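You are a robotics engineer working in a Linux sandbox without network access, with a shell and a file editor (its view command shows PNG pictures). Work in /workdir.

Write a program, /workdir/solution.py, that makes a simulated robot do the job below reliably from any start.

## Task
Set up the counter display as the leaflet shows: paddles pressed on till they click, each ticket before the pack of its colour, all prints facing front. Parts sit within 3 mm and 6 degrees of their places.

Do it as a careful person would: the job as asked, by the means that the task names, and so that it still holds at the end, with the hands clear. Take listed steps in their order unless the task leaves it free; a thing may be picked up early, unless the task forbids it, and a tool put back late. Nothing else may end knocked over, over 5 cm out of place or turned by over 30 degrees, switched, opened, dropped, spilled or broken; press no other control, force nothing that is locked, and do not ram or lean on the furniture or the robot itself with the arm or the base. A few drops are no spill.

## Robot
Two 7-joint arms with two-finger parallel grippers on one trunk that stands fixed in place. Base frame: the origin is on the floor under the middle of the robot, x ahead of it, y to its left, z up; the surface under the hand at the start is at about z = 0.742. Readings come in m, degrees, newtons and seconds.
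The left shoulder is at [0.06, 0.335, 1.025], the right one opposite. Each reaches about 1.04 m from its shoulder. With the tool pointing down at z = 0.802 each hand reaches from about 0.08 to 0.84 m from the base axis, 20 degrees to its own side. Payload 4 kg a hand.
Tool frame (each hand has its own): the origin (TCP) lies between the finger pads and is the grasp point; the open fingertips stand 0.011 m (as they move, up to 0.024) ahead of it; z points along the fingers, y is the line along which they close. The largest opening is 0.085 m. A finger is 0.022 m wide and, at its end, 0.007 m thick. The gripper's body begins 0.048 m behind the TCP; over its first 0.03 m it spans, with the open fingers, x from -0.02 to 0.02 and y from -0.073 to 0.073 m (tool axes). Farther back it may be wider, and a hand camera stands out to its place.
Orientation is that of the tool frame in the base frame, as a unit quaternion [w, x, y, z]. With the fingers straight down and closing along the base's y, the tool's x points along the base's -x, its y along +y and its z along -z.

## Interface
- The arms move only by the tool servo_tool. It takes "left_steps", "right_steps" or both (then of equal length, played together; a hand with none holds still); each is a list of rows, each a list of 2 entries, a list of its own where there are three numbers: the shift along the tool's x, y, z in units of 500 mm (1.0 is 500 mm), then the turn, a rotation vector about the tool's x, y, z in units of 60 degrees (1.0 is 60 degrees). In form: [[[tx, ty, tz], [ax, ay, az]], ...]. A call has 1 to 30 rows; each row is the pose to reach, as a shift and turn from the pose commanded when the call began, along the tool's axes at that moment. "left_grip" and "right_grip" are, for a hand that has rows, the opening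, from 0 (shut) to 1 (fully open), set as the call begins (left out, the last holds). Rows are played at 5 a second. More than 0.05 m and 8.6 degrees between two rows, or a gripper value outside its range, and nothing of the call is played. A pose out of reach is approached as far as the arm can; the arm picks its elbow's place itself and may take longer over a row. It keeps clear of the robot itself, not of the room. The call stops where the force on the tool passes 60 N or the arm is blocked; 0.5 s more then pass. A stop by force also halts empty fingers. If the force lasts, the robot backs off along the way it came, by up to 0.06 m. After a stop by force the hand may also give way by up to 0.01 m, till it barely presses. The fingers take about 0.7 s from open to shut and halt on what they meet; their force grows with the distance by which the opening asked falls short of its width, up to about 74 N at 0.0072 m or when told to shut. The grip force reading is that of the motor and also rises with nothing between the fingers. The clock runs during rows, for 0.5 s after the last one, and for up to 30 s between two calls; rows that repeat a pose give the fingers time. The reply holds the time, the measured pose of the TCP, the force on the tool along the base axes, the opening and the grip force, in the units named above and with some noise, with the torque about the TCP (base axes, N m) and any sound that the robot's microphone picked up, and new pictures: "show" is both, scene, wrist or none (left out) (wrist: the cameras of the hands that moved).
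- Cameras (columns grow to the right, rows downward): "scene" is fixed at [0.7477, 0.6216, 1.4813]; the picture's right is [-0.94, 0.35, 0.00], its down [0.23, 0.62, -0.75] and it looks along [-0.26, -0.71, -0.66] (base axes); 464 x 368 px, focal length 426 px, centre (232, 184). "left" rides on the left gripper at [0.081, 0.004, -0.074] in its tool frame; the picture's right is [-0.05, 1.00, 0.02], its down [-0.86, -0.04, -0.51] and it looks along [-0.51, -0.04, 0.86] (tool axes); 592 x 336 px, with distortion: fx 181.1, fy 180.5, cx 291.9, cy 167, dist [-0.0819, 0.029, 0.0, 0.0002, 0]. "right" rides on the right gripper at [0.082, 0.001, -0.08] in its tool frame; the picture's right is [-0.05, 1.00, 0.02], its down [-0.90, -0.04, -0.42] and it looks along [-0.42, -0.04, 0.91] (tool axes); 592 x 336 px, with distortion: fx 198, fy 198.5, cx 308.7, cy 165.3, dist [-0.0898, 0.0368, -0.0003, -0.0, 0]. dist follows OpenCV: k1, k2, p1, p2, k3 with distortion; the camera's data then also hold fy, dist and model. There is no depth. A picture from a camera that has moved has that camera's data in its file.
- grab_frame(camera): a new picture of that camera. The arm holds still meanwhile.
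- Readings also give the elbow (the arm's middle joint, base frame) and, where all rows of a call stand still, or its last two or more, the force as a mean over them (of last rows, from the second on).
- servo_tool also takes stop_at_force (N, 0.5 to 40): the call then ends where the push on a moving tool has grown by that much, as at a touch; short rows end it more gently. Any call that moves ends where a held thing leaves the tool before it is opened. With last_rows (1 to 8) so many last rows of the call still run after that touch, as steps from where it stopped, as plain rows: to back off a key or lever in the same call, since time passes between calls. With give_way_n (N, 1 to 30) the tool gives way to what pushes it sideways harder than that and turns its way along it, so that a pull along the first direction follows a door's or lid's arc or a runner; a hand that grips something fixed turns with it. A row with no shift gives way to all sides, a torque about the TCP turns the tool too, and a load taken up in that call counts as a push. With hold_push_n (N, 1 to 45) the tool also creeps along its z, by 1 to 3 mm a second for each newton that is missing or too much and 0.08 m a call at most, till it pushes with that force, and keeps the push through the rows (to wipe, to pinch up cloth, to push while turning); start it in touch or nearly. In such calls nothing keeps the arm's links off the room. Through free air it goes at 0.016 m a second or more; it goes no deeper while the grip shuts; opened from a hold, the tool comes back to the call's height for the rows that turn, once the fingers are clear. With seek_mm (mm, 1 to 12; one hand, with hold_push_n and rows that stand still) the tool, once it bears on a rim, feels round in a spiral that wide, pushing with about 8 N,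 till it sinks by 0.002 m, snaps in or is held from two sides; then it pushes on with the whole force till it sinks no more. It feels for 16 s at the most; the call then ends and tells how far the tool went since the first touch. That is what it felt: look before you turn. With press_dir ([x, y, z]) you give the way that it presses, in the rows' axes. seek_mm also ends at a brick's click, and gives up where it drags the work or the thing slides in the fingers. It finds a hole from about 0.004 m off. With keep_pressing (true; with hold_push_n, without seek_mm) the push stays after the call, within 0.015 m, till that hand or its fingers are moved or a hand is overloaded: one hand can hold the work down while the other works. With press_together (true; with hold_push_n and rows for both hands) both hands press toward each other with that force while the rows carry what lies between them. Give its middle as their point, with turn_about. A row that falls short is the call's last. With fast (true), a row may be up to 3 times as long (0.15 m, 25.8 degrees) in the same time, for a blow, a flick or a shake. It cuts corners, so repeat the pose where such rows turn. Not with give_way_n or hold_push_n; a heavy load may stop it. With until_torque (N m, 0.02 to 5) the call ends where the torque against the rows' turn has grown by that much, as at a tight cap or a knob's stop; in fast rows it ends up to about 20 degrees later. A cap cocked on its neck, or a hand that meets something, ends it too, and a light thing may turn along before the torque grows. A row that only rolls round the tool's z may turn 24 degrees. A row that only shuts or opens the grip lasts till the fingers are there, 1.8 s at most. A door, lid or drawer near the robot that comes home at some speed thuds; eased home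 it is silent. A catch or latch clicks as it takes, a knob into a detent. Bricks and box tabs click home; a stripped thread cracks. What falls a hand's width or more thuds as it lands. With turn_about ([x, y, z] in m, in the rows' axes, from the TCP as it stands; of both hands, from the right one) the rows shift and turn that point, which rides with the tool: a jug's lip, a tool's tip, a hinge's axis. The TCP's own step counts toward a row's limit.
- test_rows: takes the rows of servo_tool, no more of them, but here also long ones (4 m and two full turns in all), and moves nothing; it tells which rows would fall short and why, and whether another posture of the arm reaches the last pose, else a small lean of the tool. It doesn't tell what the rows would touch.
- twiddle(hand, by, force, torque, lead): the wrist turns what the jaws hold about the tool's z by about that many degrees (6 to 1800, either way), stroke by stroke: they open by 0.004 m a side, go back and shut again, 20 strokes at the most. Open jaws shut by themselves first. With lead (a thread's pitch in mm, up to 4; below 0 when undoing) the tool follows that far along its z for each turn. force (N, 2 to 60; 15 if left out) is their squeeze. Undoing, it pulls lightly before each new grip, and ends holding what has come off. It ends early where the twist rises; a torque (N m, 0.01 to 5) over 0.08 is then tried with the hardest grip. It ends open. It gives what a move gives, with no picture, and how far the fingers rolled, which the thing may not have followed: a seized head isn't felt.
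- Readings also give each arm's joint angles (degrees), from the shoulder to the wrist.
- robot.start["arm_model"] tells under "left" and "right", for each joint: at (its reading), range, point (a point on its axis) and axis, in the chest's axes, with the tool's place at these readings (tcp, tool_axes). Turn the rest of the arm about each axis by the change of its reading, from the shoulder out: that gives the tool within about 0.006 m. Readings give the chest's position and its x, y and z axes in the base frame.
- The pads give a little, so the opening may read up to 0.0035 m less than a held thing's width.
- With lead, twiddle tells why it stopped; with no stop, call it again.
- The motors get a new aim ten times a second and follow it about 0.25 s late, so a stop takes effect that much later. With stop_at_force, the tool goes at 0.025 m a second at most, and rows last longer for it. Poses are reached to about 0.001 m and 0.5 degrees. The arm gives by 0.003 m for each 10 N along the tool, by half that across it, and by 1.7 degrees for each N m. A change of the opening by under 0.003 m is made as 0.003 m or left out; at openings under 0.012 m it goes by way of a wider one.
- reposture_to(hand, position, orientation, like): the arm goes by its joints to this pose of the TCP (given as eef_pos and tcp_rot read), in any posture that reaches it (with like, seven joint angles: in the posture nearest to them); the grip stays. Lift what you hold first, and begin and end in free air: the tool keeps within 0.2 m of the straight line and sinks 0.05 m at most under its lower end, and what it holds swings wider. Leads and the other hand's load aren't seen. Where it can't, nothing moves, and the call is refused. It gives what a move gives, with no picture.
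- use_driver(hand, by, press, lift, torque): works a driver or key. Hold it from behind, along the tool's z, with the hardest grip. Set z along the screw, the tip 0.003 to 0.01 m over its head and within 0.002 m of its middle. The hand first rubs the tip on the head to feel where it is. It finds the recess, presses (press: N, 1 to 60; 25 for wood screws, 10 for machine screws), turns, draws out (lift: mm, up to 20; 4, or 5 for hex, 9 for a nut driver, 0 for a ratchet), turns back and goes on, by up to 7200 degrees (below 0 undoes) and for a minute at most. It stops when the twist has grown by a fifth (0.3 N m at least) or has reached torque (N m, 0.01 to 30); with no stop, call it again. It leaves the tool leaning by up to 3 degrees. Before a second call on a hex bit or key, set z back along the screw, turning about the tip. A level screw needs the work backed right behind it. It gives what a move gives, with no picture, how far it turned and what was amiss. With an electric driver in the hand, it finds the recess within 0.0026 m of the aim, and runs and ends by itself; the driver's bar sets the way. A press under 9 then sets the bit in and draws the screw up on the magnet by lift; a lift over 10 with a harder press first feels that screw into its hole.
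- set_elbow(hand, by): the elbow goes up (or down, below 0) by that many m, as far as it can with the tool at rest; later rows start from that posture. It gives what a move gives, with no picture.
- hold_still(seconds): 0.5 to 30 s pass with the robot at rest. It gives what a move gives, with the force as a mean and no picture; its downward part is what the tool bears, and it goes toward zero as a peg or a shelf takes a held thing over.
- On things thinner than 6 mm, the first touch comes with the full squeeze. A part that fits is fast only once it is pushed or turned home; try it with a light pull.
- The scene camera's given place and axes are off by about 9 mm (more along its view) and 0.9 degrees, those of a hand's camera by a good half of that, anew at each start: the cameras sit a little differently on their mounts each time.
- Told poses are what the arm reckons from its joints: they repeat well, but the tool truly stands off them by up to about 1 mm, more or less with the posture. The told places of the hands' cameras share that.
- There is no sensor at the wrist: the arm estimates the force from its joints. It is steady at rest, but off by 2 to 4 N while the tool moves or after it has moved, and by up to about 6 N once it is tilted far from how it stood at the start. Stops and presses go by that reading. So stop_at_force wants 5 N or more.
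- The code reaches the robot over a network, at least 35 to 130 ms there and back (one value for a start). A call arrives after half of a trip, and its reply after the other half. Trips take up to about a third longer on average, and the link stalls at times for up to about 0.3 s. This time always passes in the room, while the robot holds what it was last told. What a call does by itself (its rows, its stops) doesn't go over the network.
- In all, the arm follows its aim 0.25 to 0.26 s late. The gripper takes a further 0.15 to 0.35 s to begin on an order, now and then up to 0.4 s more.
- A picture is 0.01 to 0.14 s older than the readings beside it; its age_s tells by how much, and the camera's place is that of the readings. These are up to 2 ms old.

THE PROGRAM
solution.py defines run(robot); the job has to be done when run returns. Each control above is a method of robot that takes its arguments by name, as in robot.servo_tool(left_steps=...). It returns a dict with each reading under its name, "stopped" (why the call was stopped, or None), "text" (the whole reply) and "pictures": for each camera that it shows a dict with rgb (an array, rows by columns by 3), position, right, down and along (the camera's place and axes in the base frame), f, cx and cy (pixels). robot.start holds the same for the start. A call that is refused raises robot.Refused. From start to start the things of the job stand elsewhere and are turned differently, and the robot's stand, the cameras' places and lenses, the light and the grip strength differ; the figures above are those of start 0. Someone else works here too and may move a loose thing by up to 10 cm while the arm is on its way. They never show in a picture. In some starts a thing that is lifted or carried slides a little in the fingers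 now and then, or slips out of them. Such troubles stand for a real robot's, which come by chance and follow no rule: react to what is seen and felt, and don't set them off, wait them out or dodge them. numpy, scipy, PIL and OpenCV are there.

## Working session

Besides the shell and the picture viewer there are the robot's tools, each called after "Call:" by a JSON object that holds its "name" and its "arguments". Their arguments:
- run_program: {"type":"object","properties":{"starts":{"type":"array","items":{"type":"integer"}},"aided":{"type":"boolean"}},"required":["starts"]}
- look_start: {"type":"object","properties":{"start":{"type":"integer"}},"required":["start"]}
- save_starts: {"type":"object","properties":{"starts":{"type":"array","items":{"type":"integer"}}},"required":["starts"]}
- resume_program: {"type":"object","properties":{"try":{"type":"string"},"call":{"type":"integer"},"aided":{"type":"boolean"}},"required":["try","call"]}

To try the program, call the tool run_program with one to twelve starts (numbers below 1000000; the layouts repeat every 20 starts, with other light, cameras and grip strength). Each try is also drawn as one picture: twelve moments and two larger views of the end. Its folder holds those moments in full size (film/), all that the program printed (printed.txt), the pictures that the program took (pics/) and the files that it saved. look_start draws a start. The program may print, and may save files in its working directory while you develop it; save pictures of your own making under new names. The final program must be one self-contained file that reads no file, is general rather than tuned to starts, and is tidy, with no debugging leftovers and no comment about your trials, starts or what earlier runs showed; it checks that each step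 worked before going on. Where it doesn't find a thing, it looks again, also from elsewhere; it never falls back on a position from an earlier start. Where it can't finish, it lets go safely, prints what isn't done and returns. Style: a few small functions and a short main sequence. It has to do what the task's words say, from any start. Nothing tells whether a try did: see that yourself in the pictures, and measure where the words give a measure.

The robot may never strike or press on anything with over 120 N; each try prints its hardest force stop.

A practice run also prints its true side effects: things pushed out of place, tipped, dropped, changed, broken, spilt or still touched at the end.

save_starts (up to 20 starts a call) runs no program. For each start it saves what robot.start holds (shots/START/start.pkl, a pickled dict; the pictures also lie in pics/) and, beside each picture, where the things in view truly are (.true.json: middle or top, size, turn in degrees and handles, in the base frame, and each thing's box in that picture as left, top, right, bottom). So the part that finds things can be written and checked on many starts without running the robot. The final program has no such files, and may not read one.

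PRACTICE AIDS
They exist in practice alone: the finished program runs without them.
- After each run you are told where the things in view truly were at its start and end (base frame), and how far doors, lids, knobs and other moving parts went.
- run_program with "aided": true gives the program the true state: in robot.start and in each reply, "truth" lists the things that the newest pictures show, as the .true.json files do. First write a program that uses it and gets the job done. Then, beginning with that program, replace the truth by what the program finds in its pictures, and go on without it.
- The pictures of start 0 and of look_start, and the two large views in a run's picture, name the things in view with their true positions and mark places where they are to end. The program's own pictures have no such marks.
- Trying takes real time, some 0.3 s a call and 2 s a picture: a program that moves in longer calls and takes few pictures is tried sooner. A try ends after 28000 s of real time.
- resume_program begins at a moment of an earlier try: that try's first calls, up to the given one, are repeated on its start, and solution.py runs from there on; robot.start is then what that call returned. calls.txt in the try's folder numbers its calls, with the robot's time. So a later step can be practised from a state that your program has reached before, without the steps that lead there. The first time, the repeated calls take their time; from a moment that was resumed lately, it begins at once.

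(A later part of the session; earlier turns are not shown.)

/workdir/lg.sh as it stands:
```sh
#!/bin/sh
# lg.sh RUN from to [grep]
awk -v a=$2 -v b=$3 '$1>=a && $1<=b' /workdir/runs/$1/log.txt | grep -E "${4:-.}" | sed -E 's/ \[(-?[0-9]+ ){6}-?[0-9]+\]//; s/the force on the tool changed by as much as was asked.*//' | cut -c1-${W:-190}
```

Call:
{"name": "run_program", "arguments": {"starts": [0,1,3,4,6,7,9,10], "aided": true}}

```text
start 0: the program ran to its end; ended at 224 s after 114 calls; force stops 0; side effects: display divider3 is still touched; picture: runs/014_start0/film.png
truly, at the start (base frame, m): divider middle [0.589, 0.237, 0.776], turned 65.0 degrees; divider middle [0.59, 0.207, 0.776], turned 68.0 degrees; divider middle [0.575, 0.17, 0.776], turned 68.0 degrees; divider middle [0.56, 0.132, 0.776], turned 68.0 degrees; cell pack middle [0.514, -0.48, 0.789], turned 143.0 degrees; orange ticket middle [0.364, -0.496, 0.771], turned 75.0 degrees; tea light pack middle [0.504, -0.375, 0.787], turned 48.0 degrees; green ticket middle [0.456, -0.351, 0.771], turned 85.0 degrees; night bulb pack middle [0.45, -0.546, 0.79], turned -176.0 degrees; blue ticket middle [0.407, -0.398, 0.771], turned 64.0 degrees; front fence middle [0.7, 0.098, 0.767], turned 68.0 degrees; header sign middle [0.594, -0.497, 0.827], turned -113.0 degrees; paddle middle [0.503, 0.09, 0.773], turned -92.0 degrees; paddle middle [0.547, 0.082, 0.773], turned -12.0 degrees; paddle middle [0.617, 0.046, 0.773], turned -53.0 degrees; divider board middle [0.612, 0.133, 0.751], turned -112.0 degrees
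truly, at the end (base frame, m): divider middle [0.589, 0.237, 0.776], turned 65.0 degrees; divider middle [0.59, 0.207, 0.776], turned 68.0 degrees; divider middle [0.599, -0.05, 0.833], turned -110.0 degrees; divider middle [0.599, -0.051, 0.78], turned -110.0 degrees; cell pack middle [0.514, -0.48, 0.789], turned 143.0 degrees; orange ticket middle [0.364, -0.496, 0.771], turned 75.0 degrees; tea light pack middle [0.504, -0.375, 0.787], turned 48.0 degrees; green ticket middle [0.456, -0.351, 0.771], turned 85.0 degrees; night bulb pack middle [0.45, -0.546, 0.79], turned -176.0 degrees; blue ticket middle [0.407, -0.398, 0.771], turned 64.0 degrees; front fence middle [0.7, 0.098, 0.767], turned 68.0 degrees; header sign middle [0.594, -0.497, 0.827], turned -113.0 degrees; paddle middle [0.502, 0.09, 0.773], turned -92.0 degrees; paddle middle [0.547, 0.082, 0.773], turned -12.0 degrees; paddle middle [0.617, 0.046, 0.773], turned -53.0 degrees; display base middle [0.559, -0.149, 0.761], turned -110.0 degrees
the divider is not in the hand
the left hand was held up
not done: divider

start 1: the program ran to its end; ended at 738 s after 446 calls; force stops 0; side effects: none; picture: runs/014_start1/film.png
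truly, at the start (base frame, m): divider middle [0.507, 0.211, 0.776], turned 106.0 degrees; divider middle [0.518, 0.192, 0.776], turned 107.0 degrees; divider middle [0.523, 0.144, 0.776], turned 107.0 degrees; divider middle [0.541, 0.118, 0.776], turned 108.0 degrees; cell pack middle [0.545, -0.488, 0.788], turned 109.0 degrees; orange ticket middle [0.437, -0.411, 0.77], turned 106.0 degrees; tea light pack middle [0.545, -0.398, 0.786], turned -85.0 degrees; green ticket middle [0.491, -0.564, 0.77], turned 105.0 degrees; night bulb pack middle [0.579, -0.568, 0.789], turned 34.0 degrees; blue ticket middle [0.447, -0.481, 0.77], turned 109.0 degrees; front fence middle [0.668, 0.178, 0.766], turned 108.0 degrees; header sign middle [0.657, -0.455, 0.825], turned -79.0 degrees; paddle middle [0.52, 0.053, 0.773], turned -46.0 degrees; paddle middle [0.544, 0.024, 0.764], turned -35.0 degrees; paddle middle [0.624, 0.07, 0.773], turned -75.0 degrees; divider board middle [0.58, 0.15, 0.751], turned -72.0 degrees
truly, at the end (base frame, m): divider middle [0.615, -0.265, 0.779], turned -76.0 degrees; divider middle [0.601, -0.207, 0.779], turned -76.0 degrees; divider middle [0.566, -0.062, 0.779], turned -76.0 degrees; divider middle [0.58, -0.121, 0.779], turned -76.0 degrees; cell pack middle [0.535, -0.101, 0.791], turned -76.0 degrees; orange ticket middle [0.437, -0.411, 0.77], turned 106.0 degrees; tea light pack middle [0.545, -0.398, 0.786], turned -85.0 degrees; green ticket middle [0.491, -0.564, 0.77], turned 105.0 degrees; night bulb pack middle [0.579, -0.568, 0.789], turned 34.0 degrees; blue ticket middle [0.447, -0.481, 0.77], turned 109.0 degrees; front fence middle [0.526, -0.179, 0.77], turned 104.0 degrees; header sign middle [0.657,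 -0.455, 0.825], turned -79.0 degrees; paddle middle [0.595, -0.162, 0.777], turned -76.0 degrees; paddle middle [0.62, -0.233, 0.777], turned -76.0 degrees; paddle middle [0.56, -0.095, 0.777], turned -77.0 degrees; display base middle [0.586, -0.165, 0.761], turned -76.0 degrees
the left hand has no free way
the left hand has no free way
the left hand has no free way
the left hand has no free way
not done: green pack

start 3: the program ran to its end; ended at 522 s after 310 calls; force stops 0; side effects: display paddle1 is still touched; picture: runs/014_start3/film.png
truly, at the start (base frame, m): divider middle [0.64, 0.354, 0.77], turned 75.0 degrees; divider middle [0.628, 0.302, 0.77], turned 80.0 degrees; divider middle [0.616, 0.245, 0.77], turned 75.0 degrees; divider middle [0.613, 0.213, 0.77], turned 79.0 degrees; cell pack middle [0.563, -0.386, 0.782], turned -55.0 degrees; orange ticket middle [0.49, -0.295, 0.765], turned 86.0 degrees; tea light pack middle [0.564, -0.297, 0.781], turned -130.0 degrees; green ticket middle [0.477, -0.44, 0.765], turned 72.0 degrees; night bulb pack middle [0.56, -0.481, 0.784], turned 2.0 degrees; blue ticket middle [0.477, -0.352, 0.765], turned 63.0 degrees; front fence middle [0.756, 0.219, 0.761], turned 80.0 degrees; header sign middle [0.676, -0.411, 0.82], turned -103.0 degrees; paddle middle [0.552, 0.179, 0.758], turned -80.0 degrees; paddle middle [0.621, 0.138, 0.767], turned -26.0 degrees; paddle middle [0.678, 0.172, 0.767], turned -63.0 degrees; goods board middle [0.582, -0.388, 0.753], turned -103.0 degrees
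truly, at the end (base frame, m): divider middle [0.707, 0.025, 0.774], turned -117.0 degrees; divider middle [0.68, -0.028, 0.774], turned -117.0 degrees; divider middle [0.639, -0.109, 0.774], turned -117.0 degrees; divider middle [0.611, -0.162, 0.774], turned -117.0 degrees; cell pack middle [0.563, -0.386, 0.782], turned -55.0 degrees; orange ticket middle [0.49, -0.295, 0.765], turned 86.0 degrees; tea light pack middle [0.564, -0.297, 0.781], turned -130.0 degrees; green ticket middle [0.477, -0.44, 0.765], turned 72.0 degrees; night bulb pack middle [0.56, -0.481, 0.784], turned 2.0 degrees; blue ticket middle [0.477, -0.352, 0.765], turned 63.0 degrees; front fence middle [0.756, 0.219, 0.761], turned 80.0 degrees; paddle middle [0.664, -0.068, 0.819], turned -117.0 degrees; paddle middle [0.681, 0.005, 0.771], turned -118.0 degrees; paddle middle [0.663, -0.071, 0.771], turned -117.0 degrees; display base middle [0.655, -0.066, 0.755], turned -117.0 degrees; divider board middle [0.664, 0.235, 0.745], turned -100.0 degrees
the left hand has no free way
the right hand was held up
not done: paddle

start 4: the program ran to its end; ended at 712 s after 406 calls; force stops 0; side effects: none; picture: runs/014_start4/film.png
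truly, at the start (base frame, m): divider middle [0.492, 0.452, 0.768], turned 96.0 degrees; divider middle [0.488, 0.386, 0.768], turned 95.0 degrees; divider middle [0.517, 0.344, 0.768], turned 95.0 degrees; divider middle [0.502, 0.318, 0.768], turned 95.0 degrees; cell pack middle [0.672, -0.265, 0.781], turned -106.0 degrees; orange ticket middle [0.546, -0.217, 0.762], turned 95.0 degrees; tea light pack middle [0.633, -0.197, 0.779], turned -168.0 degrees; green ticket middle [0.551, -0.288, 0.762], turned 85.0 degrees; night bulb pack middle [0.672, -0.337, 0.783], turned 19.0 degrees; blue ticket middle [0.586, -0.348, 0.762], turned 87.0 degrees; front fence middle [0.66, 0.339, 0.759], turned 93.0 degrees; header sign middle [0.77, -0.252, 0.82], turned -84.0 degrees; paddle middle [0.458, 0.234, 0.765], turned -106.0 degrees; paddle middle [0.539, 0.242, 0.765], turned -154.0 degrees; paddle middle [0.598, 0.23, 0.756], turned -85.0 degrees; divider board middle [0.549, 0.343, 0.742], turned -85.0 degrees
truly, at the end (base frame, m): divider middle [0.593, 0.149, 0.772], turned -77.0 degrees; divider middle [0.607, 0.088, 0.772], turned -77.0 degrees; divider middle [0.486, 0.079, 0.748], turned 14.0 degrees; divider middle [0.629, -0.003, 0.772], turned -77.0 degrees; cell pack middle [0.672, -0.265, 0.781], turned -106.0 degrees; orange ticket middle [0.546, -0.217, 0.762], turned 95.0 degrees; tea light pack middle [0.633, -0.197, 0.779], turned -168.0 degrees; green ticket middle [0.551, -0.288, 0.762], turned 85.0 degrees; night bulb pack middle [0.672, -0.337, 0.783], turned 19.0 degrees; blue ticket middle [0.586, -0.348, 0.762], turned 87.0 degrees; front fence middle [0.66, 0.339, 0.759], turned 93.0 degrees; header sign middle [0.77, -0.252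, 0.82], turned -84.0 degrees; paddle middle [0.458, 0.234, 0.765], turned -106.0 degrees; paddle middle [0.539, 0.242, 0.765], turned -154.0 degrees; paddle middle [0.598, 0.23, 0.756], turned -84.0 degrees; goods board middle [0.67, -0.262, 0.751], turned -84.0 degrees
the divider is not in the hand
the divider was not found
the divider was not found
the divider was not found
not done: divider

start 6: the program ran to its end; ended at 1098 s after 649 calls; force stops 0; side effects: none; picture: runs/014_start6/film.png
truly, at the start (base frame, m): divider middle [0.493, 0.464, 0.767], turned 83.0 degrees; divider middle [0.489, 0.425, 0.767], turned -97.0 degrees; divider middle [0.484, 0.386, 0.767], turned -97.0 degrees; divider middle [0.479, 0.346, 0.767], turned 83.0 degrees; cell pack middle [0.622, -0.231, 0.779], turned -112.0 degrees; orange ticket middle [0.52, -0.175, 0.761], turned 96.0 degrees; tea light pack middle [0.602, -0.17, 0.777], turned 40.0 degrees; green ticket middle [0.534, -0.263, 0.761], turned 78.0 degrees; night bulb pack middle [0.629, -0.338, 0.78], turned 29.0 degrees; blue ticket middle [0.548, -0.343, 0.761], turned 96.0 degrees; front fence middle [0.622, 0.349, 0.757], turned 83.0 degrees; header sign middle [0.74, -0.228, 0.817], turned -84.0 degrees; paddle middle [0.422, 0.27, 0.764], turned 146.0 degrees; paddle middle [0.468, 0.267, 0.754], turned -110.0 degrees; paddle middle [0.544, 0.292, 0.764], turned -99.0 degrees; display base middle [0.577, 0.055, 0.752], turned -79.0 degrees
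truly, at the end (base frame, m): divider middle [0.574, 0.099, 0.77], turned -79.0 degrees; divider middle [0.563, 0.158, 0.77], turned -79.0 degrees; divider middle [0.59, 0.01, 0.77], turned -80.0 degrees; divider middle [0.602, -0.049, 0.77], turned -79.0 degrees; cell pack middle [0.531, 0.122, 0.783], turned -80.0 degrees; orange ticket middle [0.479, 0.112, 0.765], turned -79.0 degrees; tea light pack middle [0.553, 0.05, 0.781], turned -78.0 degrees; green ticket middle [0.493, 0.038, 0.765], turned -79.0 degrees; night bulb pack middle [0.57, -0.024, 0.784], turned -79.0 degrees; blue ticket middle [0.507, -0.036, 0.765], turned -80.0 degrees; front fence middle [0.517, 0.043, 0.761], turned -79.0 degrees; header sign middle [0.659, 0.069, 0.82], turned -79.0 degrees; divider board middle [0.528, 0.36, 0.741], turned -97.0 degrees

start 7: the program ran to its end; ended at 583 s after 324 calls; force stops 0; side effects: none; picture: runs/014_start7/film.png
truly, at the start (base frame, m): divider middle [0.59, 0.391, 0.778], turned 99.0 degrees; divider middle [0.607, 0.337, 0.778], turned 102.0 degrees; divider middle [0.624, 0.285, 0.778], turned 100.0 degrees; divider middle [0.637, 0.239, 0.778], turned 111.0 degrees; cell pack middle [0.719, -0.347, 0.79], turned 145.0 degrees; orange ticket middle [0.631, -0.282, 0.773], turned 95.0 degrees; tea light pack middle [0.704, -0.274, 0.788], turned -36.0 degrees; green ticket middle [0.653, -0.342, 0.773], turned 105.0 degrees; night bulb pack middle [0.746, -0.441, 0.792], turned -148.0 degrees; blue ticket middle [0.669, -0.446, 0.773], turned 110.0 degrees; front fence middle [0.755, 0.308, 0.769], turned 102.0 degrees; header sign middle [0.826, -0.322, 0.827], turned -77.0 degrees; paddle middle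 [0.597, 0.183, 0.766], turned 85.0 degrees; paddle middle [0.647, 0.156, 0.766], turned -89.0 degrees; paddle middle [0.687, 0.222, 0.775], turned -165.0 degrees; divider board middle [0.664, 0.289, 0.753], turned -78.0 degrees
truly, at the end (base frame, m): divider middle [0.663, 0.032, 0.782], turned -67.0 degrees; divider middle [0.697, -0.051, 0.782], turned -67.0 degrees; divider middle [0.639, 0.086, 0.782], turned -67.0 degrees; divider middle [0.789, 0.038, 0.771], turned 23.0 degrees; cell pack middle [0.719, -0.347, 0.79], turned 145.0 degrees; orange ticket middle [0.631, -0.282, 0.773], turned 95.0 degrees; tea light pack middle [0.704, -0.274, 0.788], turned -36.0 degrees; green ticket middle [0.653, -0.342, 0.773], turned 105.0 degrees; night bulb pack middle [0.746, -0.441, 0.792], turned -148.0 degrees; blue ticket middle [0.669, -0.446, 0.773], turned 110.0 degrees; front fence middle [0.755, 0.308, 0.769], turned 102.0 degrees; header sign middle [0.826, -0.322, 0.827], turned -77.0 degrees; paddle middle [0.597, 0.183, 0.766], turned 74.0 degrees; paddle middle [0.647, 0.156, 0.766], turned -89.0 degrees; paddle middle [0.687, 0.222, 0.775], turned -165.0 degrees; display base middle [0.676, -0.011, 0.763], turned -67.0 degrees
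not done: divider

start 9: the program ran to its end; ended at 798 s after 473 calls; force stops 0; side effects: none; picture: runs/014_start9/film.png
truly, at the start (base frame, m): divider middle [0.527, 0.346, 0.778], turned 63.0 degrees; divider middle [0.507, 0.289, 0.778], turned 62.0 degrees; divider middle [0.492, 0.277, 0.778], turned 63.0 degrees; divider middle [0.468, 0.264, 0.778], turned 56.0 degrees; cell pack middle [0.396, -0.358, 0.79], turned -180.0 degrees; orange ticket middle [0.337, -0.48, 0.772], turned 107.0 degrees; tea light pack middle [0.377, -0.273, 0.788], turned 18.0 degrees; green ticket middle [0.356, -0.391, 0.772], turned 106.0 degrees; night bulb pack middle [0.449, -0.442, 0.791], turned 65.0 degrees; blue ticket middle [0.305, -0.34, 0.772], turned 109.0 degrees; front fence middle [0.607, 0.197, 0.769], turned 63.0 degrees; header sign middle [0.519, -0.349, 0.827], turned -77.0 degrees; paddle middle [0.396, 0.199, 0.775], turned 156.0 degrees; paddle middle [0.459, 0.203, 0.775], turned -135.0 degrees; paddle middle [0.516, 0.162, 0.775], turned 121.0 degrees; divider board middle [0.525, 0.238, 0.753], turned -117.0 degrees
truly, at the end (base frame, m): divider middle [0.508, 0.035, 0.782], turned -98.0 degrees; divider middle [0.519, 0.31, 0.763], turned -170.0 degrees; divider middle [0.487, -0.111, 0.782], turned -98.0 degrees; divider middle [0.5, -0.024, 0.782], turned -98.0 degrees; cell pack middle [0.396, -0.358, 0.79], turned -180.0 degrees; orange ticket middle [0.337, -0.48, 0.772], turned 107.0 degrees; tea light pack middle [0.377, -0.273, 0.788], turned 18.0 degrees; green ticket middle [0.356, -0.391, 0.772], turned 106.0 degrees; night bulb pack middle [0.449, -0.442, 0.791], turned 65.0 degrees;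 blue ticket middle [0.305, -0.34, 0.772], turned 109.0 degrees; front fence middle [0.607, 0.197, 0.769], turned 63.0 degrees; header sign middle [0.519, -0.349, 0.827], turned -77.0 degrees; paddle middle [0.396, 0.199, 0.775], turned 156.0 degrees; paddle middle [0.459, 0.203, 0.775], turned -135.0 degrees; paddle middle [0.516, 0.162, 0.775], turned 121.0 degrees; goods board middle [0.427, -0.371, 0.761], turned -77.0 degrees
the fingers met something beside the divider
the divider was not found
the divider was not found
the divider was not found
the divider was not found
not done: divider

start 10: the program ran to its end; ended at 628 s after 354 calls; force stops 0; side effects: none; picture: runs/014_start10/film.png
truly, at the start (base frame, m): divider middle [0.618, 0.252, 0.766], turned 103.0 degrees; divider middle [0.624, 0.231, 0.766], turned 99.0 degrees; divider middle [0.634, 0.192, 0.766], turned 109.0 degrees; divider middle [0.642, 0.124, 0.766], turned 100.0 degrees; cell pack middle [0.645, -0.435, 0.778], turned 29.0 degrees; orange ticket middle [0.538, -0.472, 0.76], turned 64.0 degrees; tea light pack middle [0.652, -0.379, 0.776], turned 36.0 degrees; green ticket middle [0.598, -0.363, 0.76], turned 78.0 degrees; night bulb pack middle [0.606, -0.529, 0.779], turned -31.0 degrees; blue ticket middle [0.549, -0.413, 0.76], turned -103.0 degrees; front fence middle [0.777, 0.188, 0.756], turned 103.0 degrees; header sign middle [0.753, -0.48, 0.815], turned -107.0 degrees; paddle middle [0.617, 0.045, 0.754], turned -114.0 degrees; paddle middle [0.673, 0.078, 0.763], turned -66.0 degrees; paddle middle [0.741, 0.075, 0.763], turned 141.0 degrees; goods board middle [0.659, -0.452, 0.749], turned -107.0 degrees
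truly, at the end (base frame, m): divider middle [0.802, -0.095, 0.758], turned 12.0 degrees; divider middle [0.693, -0.165, 0.769], turned -78.0 degrees; divider middle [0.674, -0.077, 0.769], turned -78.0 degrees; divider middle [0.662, -0.019, 0.769], turned -77.0 degrees; cell pack middle [0.645, -0.435, 0.778], turned 29.0 degrees; orange ticket middle [0.538, -0.472, 0.76], turned 64.0 degrees; tea light pack middle [0.652, -0.379, 0.776], turned 36.0 degrees; green ticket middle [0.598, -0.363, 0.76], turned 78.0 degrees; night bulb pack middle [0.606, -0.529, 0.779], turned -31.0 degrees; blue ticket middle [0.549, -0.413, 0.76], turned -103.0 degrees; front fence middle [0.777, 0.188, 0.756], turned 103.0 degrees; header sign middle [0.753, -0.48, 0.815], turned -107.0 degrees; paddle middle [0.617, 0.045, 0.754], turned -92.0 degrees; paddle middle [0.673, 0.078, 0.763], turned -66.0 degrees; paddle middle [0.741, 0.075, 0.763], turned 141.0 degrees; display base middle [0.68, -0.122, 0.751], turned -78.0 degrees
not done: divider
```

```bash
cd /workdir && W=170 ./lg.sh 014_start0 56 120
```

```text
56 r 6 t 99.1 [543.5 -227.7 856.7] e [0.4 0.2 -0.1] 0.4 F [3.9 0.7 -1.1] gap 85.0 0.0
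57 base view 0.83
58 r 6 t 101.5 [543.2 -227.3 951.1] e [-0.3 0.4 0.8] 0.0 F [2.2 0. 0.3] gap 85.0 0.1
59 r 11 t 104.3 [560.6 -157.7 950. ] e [-0.2 0.1 -1.5] 0.5 F [1. -0.1 0.6] gap 85.0 0.1
60 r 5 t 105.9 [561.5 -157.7 887.1] e [0.7 0.1 0.6] 0.2 F [0.4 -0.5 -0.3] gap 85.0 0.1
61 base view 0.85
62 r 5 t 108.0 [561.4 -157.6 951.7] e [-0.1 0.1 0.2] 0.0 F [-0.2 0.2 0.1] gap 85.0 0.1
63 r 14 t 111.4 [504.9 -450.9 964.1] e [0.5 -0.8 -0.9] 0.4 F [1.8 0.1 1.3] gap 85.0 0.0
64 r 2 t 112.4 [504.1 -449.5 964.8] e [-0.3 0.6 -0.2] 0.5 F [2.1 0.1 1.9] gap 85.0 0.0
66 r 20 t 117.1 [531.5 -421.9 964.5] e [0.4 0.1 -0.4] 0.3 F [2.5 0.8 -0.5] gap 85.0 0.1
67 r 17 t 121.1 [554. -398.9 964.7] e [-0.1 -0.4 -0.3] 0.5 F [2.2 -2.1 -2.3] gap 85.0 0.1
68 r 2 t 122.0 [554.1 -398.6 965.2] e [-0. -0.1 0.2] 0.5 F [2.6 -2.4 -2.1] gap 85.0 0.1
70 r 9 t 124.7 [601.3 -422.8 967.3] e [-0.3 0.4 -0.7] 0.5 F [1. -0.9 -2.3] gap 85.0 0.1
71 r 2 t 125.7 [602. -423.1 968.9] e [0.4 0.1 0.9] 0.5 F [2.2 -1.2 -2. ] gap 85.0 0.1
73 r 9 t 128.2 [596.4 -495. 969.7] e [-0.2 -0.4 0.6] 0.3 F [0.1 -1.1 -1.6] gap 85.0 0.2
74 r 2 t 129.2 [596.4 -494.6 968.1] e [-0.2 0. -1. ] 0.1 F [0.3 -1.8 -1.7] gap 85.0 0.1
76 r 9 t 131.7 [545.6 -519.1 965. ] e [-0.2 -0.2 0. ] 0.6 F [2. 1.3 1.2] gap 85.0 0.0
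77 r 2 t 132.7 [546.1 -518.3 965.3] e [0.3 0.6 0.3] 0.4 F [2.3 1.2 1.8] gap 85.0 0.1
78 calibrated 0.8152555457651165 [2.2 -7.4 18.9 -0. -0.1 -11.8 -0.6 0.7 -15.2 -11.9 -8.4 9.8 1.8 0.7 -2.1 -0.2 5.7 -2.8 -7.6] slack 0.4052944423915376
79 r 2 t 135.4 [546. -518.5 971.3] e [-0.1 -0.2 -0.3] 0.0 F [1.3 0.6 0.6] gap 85.0 0.1
80 r 20 t 140.0 [639.1 -341.1 1011.1] e [0.6 -0.2 0. ] 0.3 F [1.2 -1.4 -0.1] gap 85.0 0.1
81 r 16 t 143.7 [712. -198.7 1042.6] e [-0.4 0.3 -0.1] 0.5 F [2.9 0.8 -2. ] gap 85.0 0.0
82 r 2 t 144.7 [712.6 -200. 1043.7] e [0.2 -1. 1. ] 0.3 F [4. -0.1 -0.3] gap 85.0 0.0
83 leaflet 0.98 {'orange': 117, 'green': 352, 'blue': 260}
83 order ['orange', 'green', 'blue']
83 found fence 0.88 sure True TRUE-this [0.1 0.6 0.7] yaw -0 tilt 0
83 found divider 0.90 sure True TRUE-this [0.4 -0.2 -0.1] yaw -0 tilt 0
83 found divider 0.90 sure True TRUE-this [0.5 0.6 -0.2] yaw -0 tilt 0
83 found divider 0.91 sure True TRUE-this [0.4 0.3 -0.3] yaw -0 tilt 0
83 found divider 0.91 sure True TRUE-this [0.4 0.4 -0.2] yaw 0 tilt 0
83 found paddle 0.86 sure True TRUE-this [1. -0.5 -0.5] yaw 1 tilt 0
83 found paddle 0.87 sure True TRUE-this [0.3 0.5 -0.3] yaw -0 tilt 0
83 found paddle 0.83 sure True TRUE-this [0.6 -0.4 -0.3] yaw 0 tilt 0
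83 prints -0.74 0.74
83 found sign 0.84 sure True TRUE-this [1.2 0. -0.2] yaw 0 tilt 0
83 prints 0.70 -0.43
83 found green pack 0.88 sure True TRUE-this [0.5 0.4 -0.1] yaw 0 tilt 0
83 prints -0.72 0.65
83 found blue pack 0.80 sure True TRUE-this [0.7 -0.3 -0.3] yaw -0 tilt 0
83 prints 0.69 -0.51
83 found orange pack 0.87 sure True TRUE-this [1. -0.4 0. ] yaw -0 tilt 0
83 prints 0.96 -0.96
83 found orange ticket 0.76 sure True TRUE-this [43.8 97.5 0.3] yaw -11 tilt 0
83 prints 0.07 -0.07
83 found green ticket 0.79 sure False TRUE-this [-0. 0.4 0.5] yaw 1 tilt 0
83 prints 0.87 -0.87
83 found blue ticket 0.75 sure True TRUE-this [0.7 0.3 0.5] yaw 1 tilt 0
83 ==== PLAN divider right 0.1 [-0. 0. 46.5] [0. 0. -1.] open 24 goal [-106.7 4.5 0. ] 90.0
84 r 1 t 163.6 [712.7 -199.6 1043.3] e [0.1 0.4 -0.4] 0.4 F [3.9 -0.7 -0.6] gap 23.6 0.1
85 r 20 t 168.2 [594.6 54.9 918.2] e [-0.4 -1. -1.1] 0.3 F [2.9 0.7 -0.1] gap 23.6 0.1
86 r 6 t 170.0 [559.4 131.9 882.3] e [-0.3 -0.6 0.3] 0.1 F [1.3 1.2 -0.5] gap 24.0 0.1
87 r 3 t 171.2 [559.2 133.2 851. ] e [-0.5 0.7 0. ] 0.3 F [2.7 -0.9 1.1] gap 24.0 0.0
88 pregrasp 0.94 [0.7 0.2 0. ] [-0.1 -0. -0.2] TRUE-this [1.2 -0.2 -0.1] yaw -0 tilt 0
89 r 2 t 172.3 [559.2 132.5 833.9] e [0.3 0.2 -0.1] 0.5 F [2.2 2.6 -1.2] gap 23.6 0.0
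90 r 9 t 174.7 [559.1 131.9 795.8] e [0.3 -0.3 -0.2] 0.4 F [1.7 0.9 0.7] gap 24.0 0.0
91 r 1 t 176.2 [559.1 131.9 796. ] e [0. 0. 0.2] 0.0 F [1.7 1. 1. ] gap 3.6 69.4
92 r 5 t 177.8 [559.2 132.3 826.5] e [0.1 0.4 0.5] 0.0 F [1.5 0.3 -2.1] gap 3.6 68.8
93 r 5 t 179.4 [558.1 132.2 903.7] e [-1.1 -0.1 -0.7] 0.1 F [2.6 -0.6 -1.1] gap 3.6 69.1
94 r 20 t 184.0 [594.5 -26.7 904.9] e [0.8 0. 0.6] 0.2 F [0.5 0.7 0.3] gap 3.6 69.3
95 r 3 t 185.2 [598.1 -50.5 904.2] e [-0.8 0.1 -0.1] 0.3 F [1.2 0.9 -0.3] gap 3.6 68.8
96 r 4 t 186.8 [599.4 -50. 846.7] e [0.5 0.6 0.1] 0.3 F [0.9 0.7 0.2] gap 0.0 59.5 stopped in row 4 (right hand): the held thing left the tool; the commanded pose is now 
97 SLIP divider gap 0.0
97 TROUBLE the divider is not in the hand
97 ==== PLAN divider left 0.5 [-0. 0. 46.5] [0. 0. -1.] open 24 goal [-106.7 4.5 0. ] 90.0
98 r 3 t 191.1 [599.3 -50.1 882.8] e [-0.1 -0.1 0.7] 0.0 F [2.8 -0.3 0. ] gap 0.0 59.3
99 r 20 t 195.7 [412.3 -332.2 967.3] e [0. -1. -1.] 0.4 F [1.6 1.6 -0.6] gap 0.0 59.4
100 r 12 t 198.7 [300.2 -500.1 1021.4] e [0.2 -0.1 1.4] 0.4 F [0.3 -0.4 0.7] gap 0.0 59.6
101 r 2 t 199.7 [300.7 -499.5 1020.4] e [0.7 0.5 0.4] 0.2 F [1.3 -0.5 -0.2] gap 0.0 59.6
102 r 1 t 201.5 [300.7 -499.5 1020.4] e [0. 0. 0.] 0.0 F [1.1 -0.6 -0.1] gap 85.0 0.0
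103 l 1 t 203.1 [300.4 500.5 1020.1] e [-0.1 0. 0.1] 0.0 F [1.5 -1.6 0.1] gap 23.6 0.0
104 l 14 t 207.2 [574.7 170.8 881.7] e [0. 1. -0.4] 0.3 F [0.5 0.2 0.7] gap 23.6 0.0
105 l 3 t 208.4 [575.3 170.2 851. ] e [0.6 0.4 -0. ] 0.3 F [0.2 0.1 1.1] gap 23.6 0.1
106 pregrasp 0.93 [0.4 0.1 0. ] [-0.2 -0. -0.1] TRUE-this [1. 0.6 -0.2] yaw -0 tilt 0
107 l 2 t 210.2 [574.5 167.7 834.8] e [0.4 -1.8 0.7] 0.4 F [0.1 -1.1 2. ] gap 23.6 0.1
108 l 9 t 212.6 [573.9 170. 795.6] e [-0.1 0.6 -0.5] 0.4 F [0.9 -1. 0.9] gap 23.6 0.0
109 l 1 t 214.0 [573.8 170.1 795.5] e [-0.1 0.1 -0.1] 0.4 F [0.5 -1.1 0.8] gap 3.6 69.3
110 l 5 t 215.6 [573.9 169.6 826.1] e [0.1 -0.5 0.6] 0.1 F [-0.5 -0.4 -0.3] gap 3.6 69.2
111 l 5 t 217.2 [573.8 170.1 904.1] e [-0.1 0.5 -0.5] 0.0 F [0.1 -1.1 -0.8] gap 3.6 69.2
112 l 20 t 221.8 [594.9 -22.7 903.3] e [-0.7 -0.8 -1.1] 0.1 F [-0.1 -0.7 -0.7] gap 3.6 68.8
113 l 3 t 223.0 [598.4 -50.1 904.5] e [-0.5 0.5 0.2] 0.2 F [0.1 -1. -0.5] gap 3.6 68.8
114 l 4 t 224.4 [600.1 -50.6 852.1] e [1.2 -0. 5.5] 0.5 F [-1.8 -0.3 8. ] gap 3.6 68.9
114 TROUBLE the left hand was held up
```

```bash
cd /workdir && for s in 0 1 3 4 6 7 9 10; do echo "== $s: picks $(grep -c pregrasp runs/014_start$s/log.txt)"; W=130 ./lg.sh 014_start$s 0 9999 'SLIP|TROUBLE|BASE MOVED|REPOS|left the|thud|crack'; done
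```

```text
== 0: picks 2
96 r 4 t 186.8 [599.4 -50. 846.7] e [0.5 0.6 0.1] 0.3 F [0.9 0.7 0.2] gap 0.0 59.5 stopped in row 4 (right hand): the held thing l
97 SLIP divider gap 0.0
97 TROUBLE the divider is not in the hand
114 TROUBLE the left hand was held up
== 1: picks 10
307 REPOSTURE left [-4.2 75.7 -67.1 21.6 4.8 117. 100.4] [9.1 70.9 31.2 21. -80.3 129.2 116.5]
446 TROUBLE the left hand has no free way
446 TROUBLE the left hand has no free way
446 TROUBLE the left hand has no free way
446 TROUBLE the left hand has no free way
== 3: picks 7
291 TROUBLE the left hand has no free way
310 TROUBLE the right hand was held up
== 4: picks 4
25 REPOSTURE left [-2.8 18. 4.9 94.7 -3.9 52.7 -170.9] [34.4 28.5 61.1 93.6 -34.7 60.8 -145.2]
135 REPOSTURE right [12.1 48.6 3.9 51.5 -42.5 86.1 -79.4] [6.3 49. -12.5 51.7 -31. 81.6 -84.6]
200 l 20 t 362.0 [614.4 31.8 895.8] e [-16.1 59.1 -0.2] 25.3 F [-2.2 1.3 1. ] gap 0.0 41.5 stopped in row 17 (left hand): the held
201 SLIP divider gap 0.0
201 TROUBLE the divider is not in the hand
267 TROUBLE the divider was not found
335 TROUBLE the divider was not found
390 REPOSTURE right [21.3 20.3 15.6 93.2 -4.8 52.2 175.2] [-27.1 29.7 -58.8 92.7 36.5 60.9 139.5]
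406 TROUBLE the divider was not found
== 6: picks 16
== 7: picks 7
== 9: picks 4
65 REPOSTURE right [-95. 10.9 -93.6 120. 14.6 46.1 174.2] [-87.2 28.3 -107.1 121.1 38.1 58. 143.3]
161 TROUBLE the fingers met something beside the divider
263 TROUBLE the divider was not found
268 REPOSTURE left [34. 0.3 24.2 115.7 3. 49. 168.6] [-61.2 28.2 -101.2 114.2 41.5 64.7 125.3]
334 TROUBLE the divider was not found
402 TROUBLE the divider was not found
426 REPOSTURE left [170.5 -33.5 115.9 89.4 42.8 85.9 50. ] [6.1 26.8 -40.2 86.7 31. 80.5 58.4]
473 TROUBLE the divider was not found
== 10: picks 8
5 REPOSTURE left [68.4 40.8 50.8 77.7 -33.6 47.9 -175.7] [32.7 35.7 -15.8 75.1 27.5 46.8 142.1]
```

```bash
cd /workdir && for s in 7 10; do echo == $s; W=170 ./lg.sh 014_start$s 0 9999 'PLAN|pregrasp|DOWN|VERIFY|TROUBLE|found divider'; done
```

```text
== 7
83 found divider 0.95 sure True TRUE-this [0.1 -0.1 -0.2] yaw 1 tilt 0
83 found divider 0.95 sure True TRUE-this [0.7 0.3 -0.1] yaw -0 tilt 0
83 found divider 0.95 sure True TRUE-this [-0.1 0.1 -0.2] yaw -0 tilt 0
83 found divider 0.93 sure True TRUE-this [0.3 0.6 -0. ] yaw 0 tilt 0
83 ==== PLAN divider left 0.0 [-0. 0. 45.4] [0. 0. -1.] open 24 goal [-103.4 4.3 0. ] 90.0
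90 pregrasp 0.84 [0.2 -0.1 0. ] [-0.3 0. -0.1] TRUE-this [0.9 0.4 -0.1] yaw 0 tilt 0
109 DOWN [-0.1 -0.2 -0.5] [0.1 0.3 0.5]
113 VERIFY 0.72 0.88 [0.9 -0.6 0.7] [-0.8 -1.9 -0.2] TRUE-this [0.2 0.3 0.9] yaw 0 tilt 0
113 ==== PLAN divider left 0.0 [-0. 0. 45.4] [0. 0. -1.] open 24 goal [-44.3 4.3 0. ] 90.0
125 pregrasp 0.82 [0.1 -0.4 -0. ] [-0.2 0. -0. ] TRUE-this [0.1 -0.2 -0.2] yaw -0 tilt 0
144 DOWN [0.5 -0. -0.4] [0.7 0.6 0.8]
148 VERIFY 0.75 0.95 [1.2 -0.8 0.5] [-1.1 -1.5 -0.6] TRUE-this [1.3 0.8 0.9] yaw 0 tilt 0
148 ==== PLAN divider left 0.7 [-2.4 0. 45.1] [0.3 0. -1. ] open 24 goal [44.3 4.3 0. ] 90.0
160 pregrasp 0.90 [0.4 0. 0. ] [-0.3 0. -0.1] TRUE-this [0.6 0.9 -0.1] yaw 1 tilt 0
179 DOWN [1.4 -0.3 0.7] [1.7 0.4 1.3]
183 VERIFY 0.77 1.00 [-1.5 -1.5 2.1] [-1.5 0.1 -0.4] TRUE-this [0.9 -0.5 0.9] yaw 0 tilt 0
183 ==== PLAN divider left 2.5 [4.7 -0. 44.1] [-0.5 0. -0.9] open 24 goal [0. 124.6 -10.6] 180.0
194 pregrasp 0.84 [-0.2 -0.3 -0. ] [-0.2 0. -0.1] TRUE-this [0. -0.3 -0.2] yaw 1 tilt 0
214 DOWN [0.7 0.1 -1. ] [1. 0.7 1.5]
218 VERIFY 0.85 0.72 [1. -0.4 -1.2] [-0.3 -0.4 -0.6] TRUE-this [0.3 1.9 0.5] yaw -1 tilt 0
218 ==== PLAN divider left 2.3 [4.7 0. 44.1] [-0.5 0. -0.9] open 24 goal [0. 124.6 -10.6] 180.0
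231 pregrasp 0.88 [0.5 -0.8 0. ] [-0.1 0. 0.1] TRUE-this [-0.2 0.3 1.7] yaw -0 tilt 0
250 DOWN [-0.2 -0.2 -0.9] [0.3 0.7 1.1]
254 VERIFY 0.93 0.77 [0.4 0.7 -1.2] [0.1 -0.5 -0.4] TRUE-this [0.3 0.9 0.5] yaw 0 tilt 0
254 ==== PLAN divider left 2.3 [4.7 0. 44.1] [-0.5 0. -0.9] open 24 goal [0. 124.6 -10.6] 180.0
266 pregrasp 0.89 [0.5 -1. 0. ] [-0.3 0. 0. ] TRUE-this [0.3 0.3 1.6] yaw 0 tilt 0
285 DOWN [0.1 -0.3 -1.1] [0.5 0.8 1.7]
289 VERIFY 0.93 0.78 [0.2 0.7 -1. ] [0.2 -0.4 0.2] TRUE-this [0.3 0.9 0.5] yaw 0 tilt 0
289 ==== PLAN divider left 2.3 [4.7 0. 44.1] [-0.5 0. -0.9] open 24 goal [0. 124.6 -10.6] 180.0
301 pregrasp 0.90 [0.6 -1.2 0. ] [-0.3 0. 0. ] TRUE-this [0.1 0.3 1.5] yaw -0 tilt 0
320 DOWN [0.2 0.3 -1.1] [0.4 0.6 1.5]
324 VERIFY 0.88 0.77 [0.4 0.2 -1.5] [0.1 0. -0.4] TRUE-this [-1.7 -0.1 0.5] yaw 0 tilt 2
== 10
85 found divider 0.93 sure True TRUE-this [-0.2 -1. 0.7] yaw -0 tilt 0
85 found divider 0.91 sure True TRUE-this [-0.8 -1.7 0.9] yaw -0 tilt 0
85 found divider 0.91 sure True TRUE-this [0. -1.2 0.6] yaw 0 tilt 0
85 found divider 0.86 sure True TRUE-this [-0.8 -1. 0.9] yaw -0 tilt 0
85 ==== PLAN divider left 0.2 [-0. 0. 45.7] [0. 0. -1.] open 24 goal [-104.4 4.4 0. ] 90.0
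92 pregrasp 0.87 [0.5 0.7 0. ] [0.2 0. -0.1] TRUE-this [0.4 -0.5 0.6] yaw 0 tilt 0
111 DOWN [0.3 -0.5 1.8] [0.7 0.6 2.9]
115 VERIFY 0.78 0.96 [0.9 0.9 1. ] [1.3 -1.5 0.3] TRUE-this [-0.1 -1.1 0.7] yaw 1 tilt 0
115 ==== PLAN divider left 0.7 [-2.4 0. 45.4] [0.3 0. -1. ] open 24 goal [-44.7 4.4 0. ] 90.0
126 pregrasp 0.80 [0.2 0.7 0. ] [0.1 -0. -0.2] TRUE-this [-0.3 -0.3 0.7] yaw -0 tilt 0
145 DOWN [-0.5 -0.4 1.9] [1.2 0.5 3. ]
149 VERIFY 0.74 1.00 [-0.2 1. 0. ] [1.6 -0.1 0.2] TRUE-this [-0.9 -0.8 0.7] yaw -0 tilt 0
149 ==== PLAN divider right 10.7 [47.1 0. 64.5] [-0.3 0. -1. ] open 10 goal [74.6 -20.5 0. ] 0.0
161 pregrasp 0.87 [-0.1 1.5 0.1] [0.1 0. -0.1] TRUE-this [-1.1 -0.4 0.8] yaw -0 tilt 0
180 DOWN [0.2 0.2 1.7] [0.4 0.4 2.2]
184 VERIFY 0.91 0.99 [-0.4 2.3 0.6] [2. 1. 0.2] TRUE-this [-0.1 -0.9 0.7] yaw -0 tilt 0
184 ==== PLAN divider right 0.4 [0. -0. 45.7] [-0. 0. -1.] open 17 goal [44.7 4.4 0. ] 90.0
196 pregrasp 0.91 [0.3 -0.7 0. ] [-0.3 -0. -0.1] TRUE-this [-0.9 -0.8 0.1] yaw -0 tilt 0
214 DOWN [0. 0. 2.3] [0.2 0.1 2.6]
218 VERIFY 0.80 0.98 [-0.7 -0.1 1.8] [0.4 0.2 0.2] TRUE-this [-1. -1.4 0.7] yaw -0 tilt 0
218 ==== PLAN divider left 7.4 [27.1 0. 46.7] [-0.7 0. -0.7] open 24 goal [0. 125.8 -10.7] 180.0
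229 pregrasp 0.89 [0.1 1.3 0. ] [0.1 0. -0.1] TRUE-this [-1. 0.3 0.9] yaw -0 tilt 0
248 DOWN [-0.8 -0.5 1.6] [1.1 0.9 2.3]
252 VERIFY 0.79 0.92 [-0.8 -0.1 -1. ] [0.5 0.2 -0.1] TRUE-this [-0.1 -1. 0.4] yaw -0 tilt 0
252 ==== PLAN divider left 6.6 [47.6 0. 48.6] [-0.7 0. -0.7] open 24 goal [0. 125.8 -10.7] 180.0
263 pregrasp 0.90 [0.1 0.6 -0. ] [0. -0. 0.1] TRUE-this [-0. -0.4 1.4] yaw -0 tilt 0
282 DOWN [0.2 -0.1 -0.5] [0.7 0.2 2. ]
286 VERIFY 0.71 0.91 [0.8 0.9 0.3] [1.2 -1.2 0.2] TRUE-this [-1.1 -0. 0.4] yaw 1 tilt 0
286 ==== PLAN divider left 6.5 [47.6 0. 48.6] [-0.7 0. -0.7] open 24 goal [0. 125.8 -10.7] 180.0
297 pregrasp 0.88 [-0.2 0.5 0. ] [-0.1 0. 0.1] TRUE-this [-0.2 0.1 0.1] yaw 0 tilt 0
316 DOWN [-0.2 -0.3 -1.1] [0.3 0.6 1.3]
320 VERIFY 0.70 0.92 [1.1 1.6 -0.3] [2. -1.7 0.3] TRUE-this [-0.1 -0. 0.4] yaw -0 tilt 0
320 ==== PLAN divider left 6.8 [47.6 0. 48.6] [-0.7 0. -0.7] open 24 goal [0. 125.8 -10.7] 180.0
331 pregrasp 0.89 [-0.5 0.5 0. ] [-0. 0. 0.] TRUE-this [1. 0.4 0.7] yaw -1 tilt 0
350 DOWN [-0.4 -0.1 -1. ] [0.8 0.4 1.9]
354 VERIFY 0.73 0.92 [0.8 1.1 -0.4] [1.3 -1.8 -0. ] TRUE-this [-1.1 -1. 0.4] yaw -0 tilt 0
```

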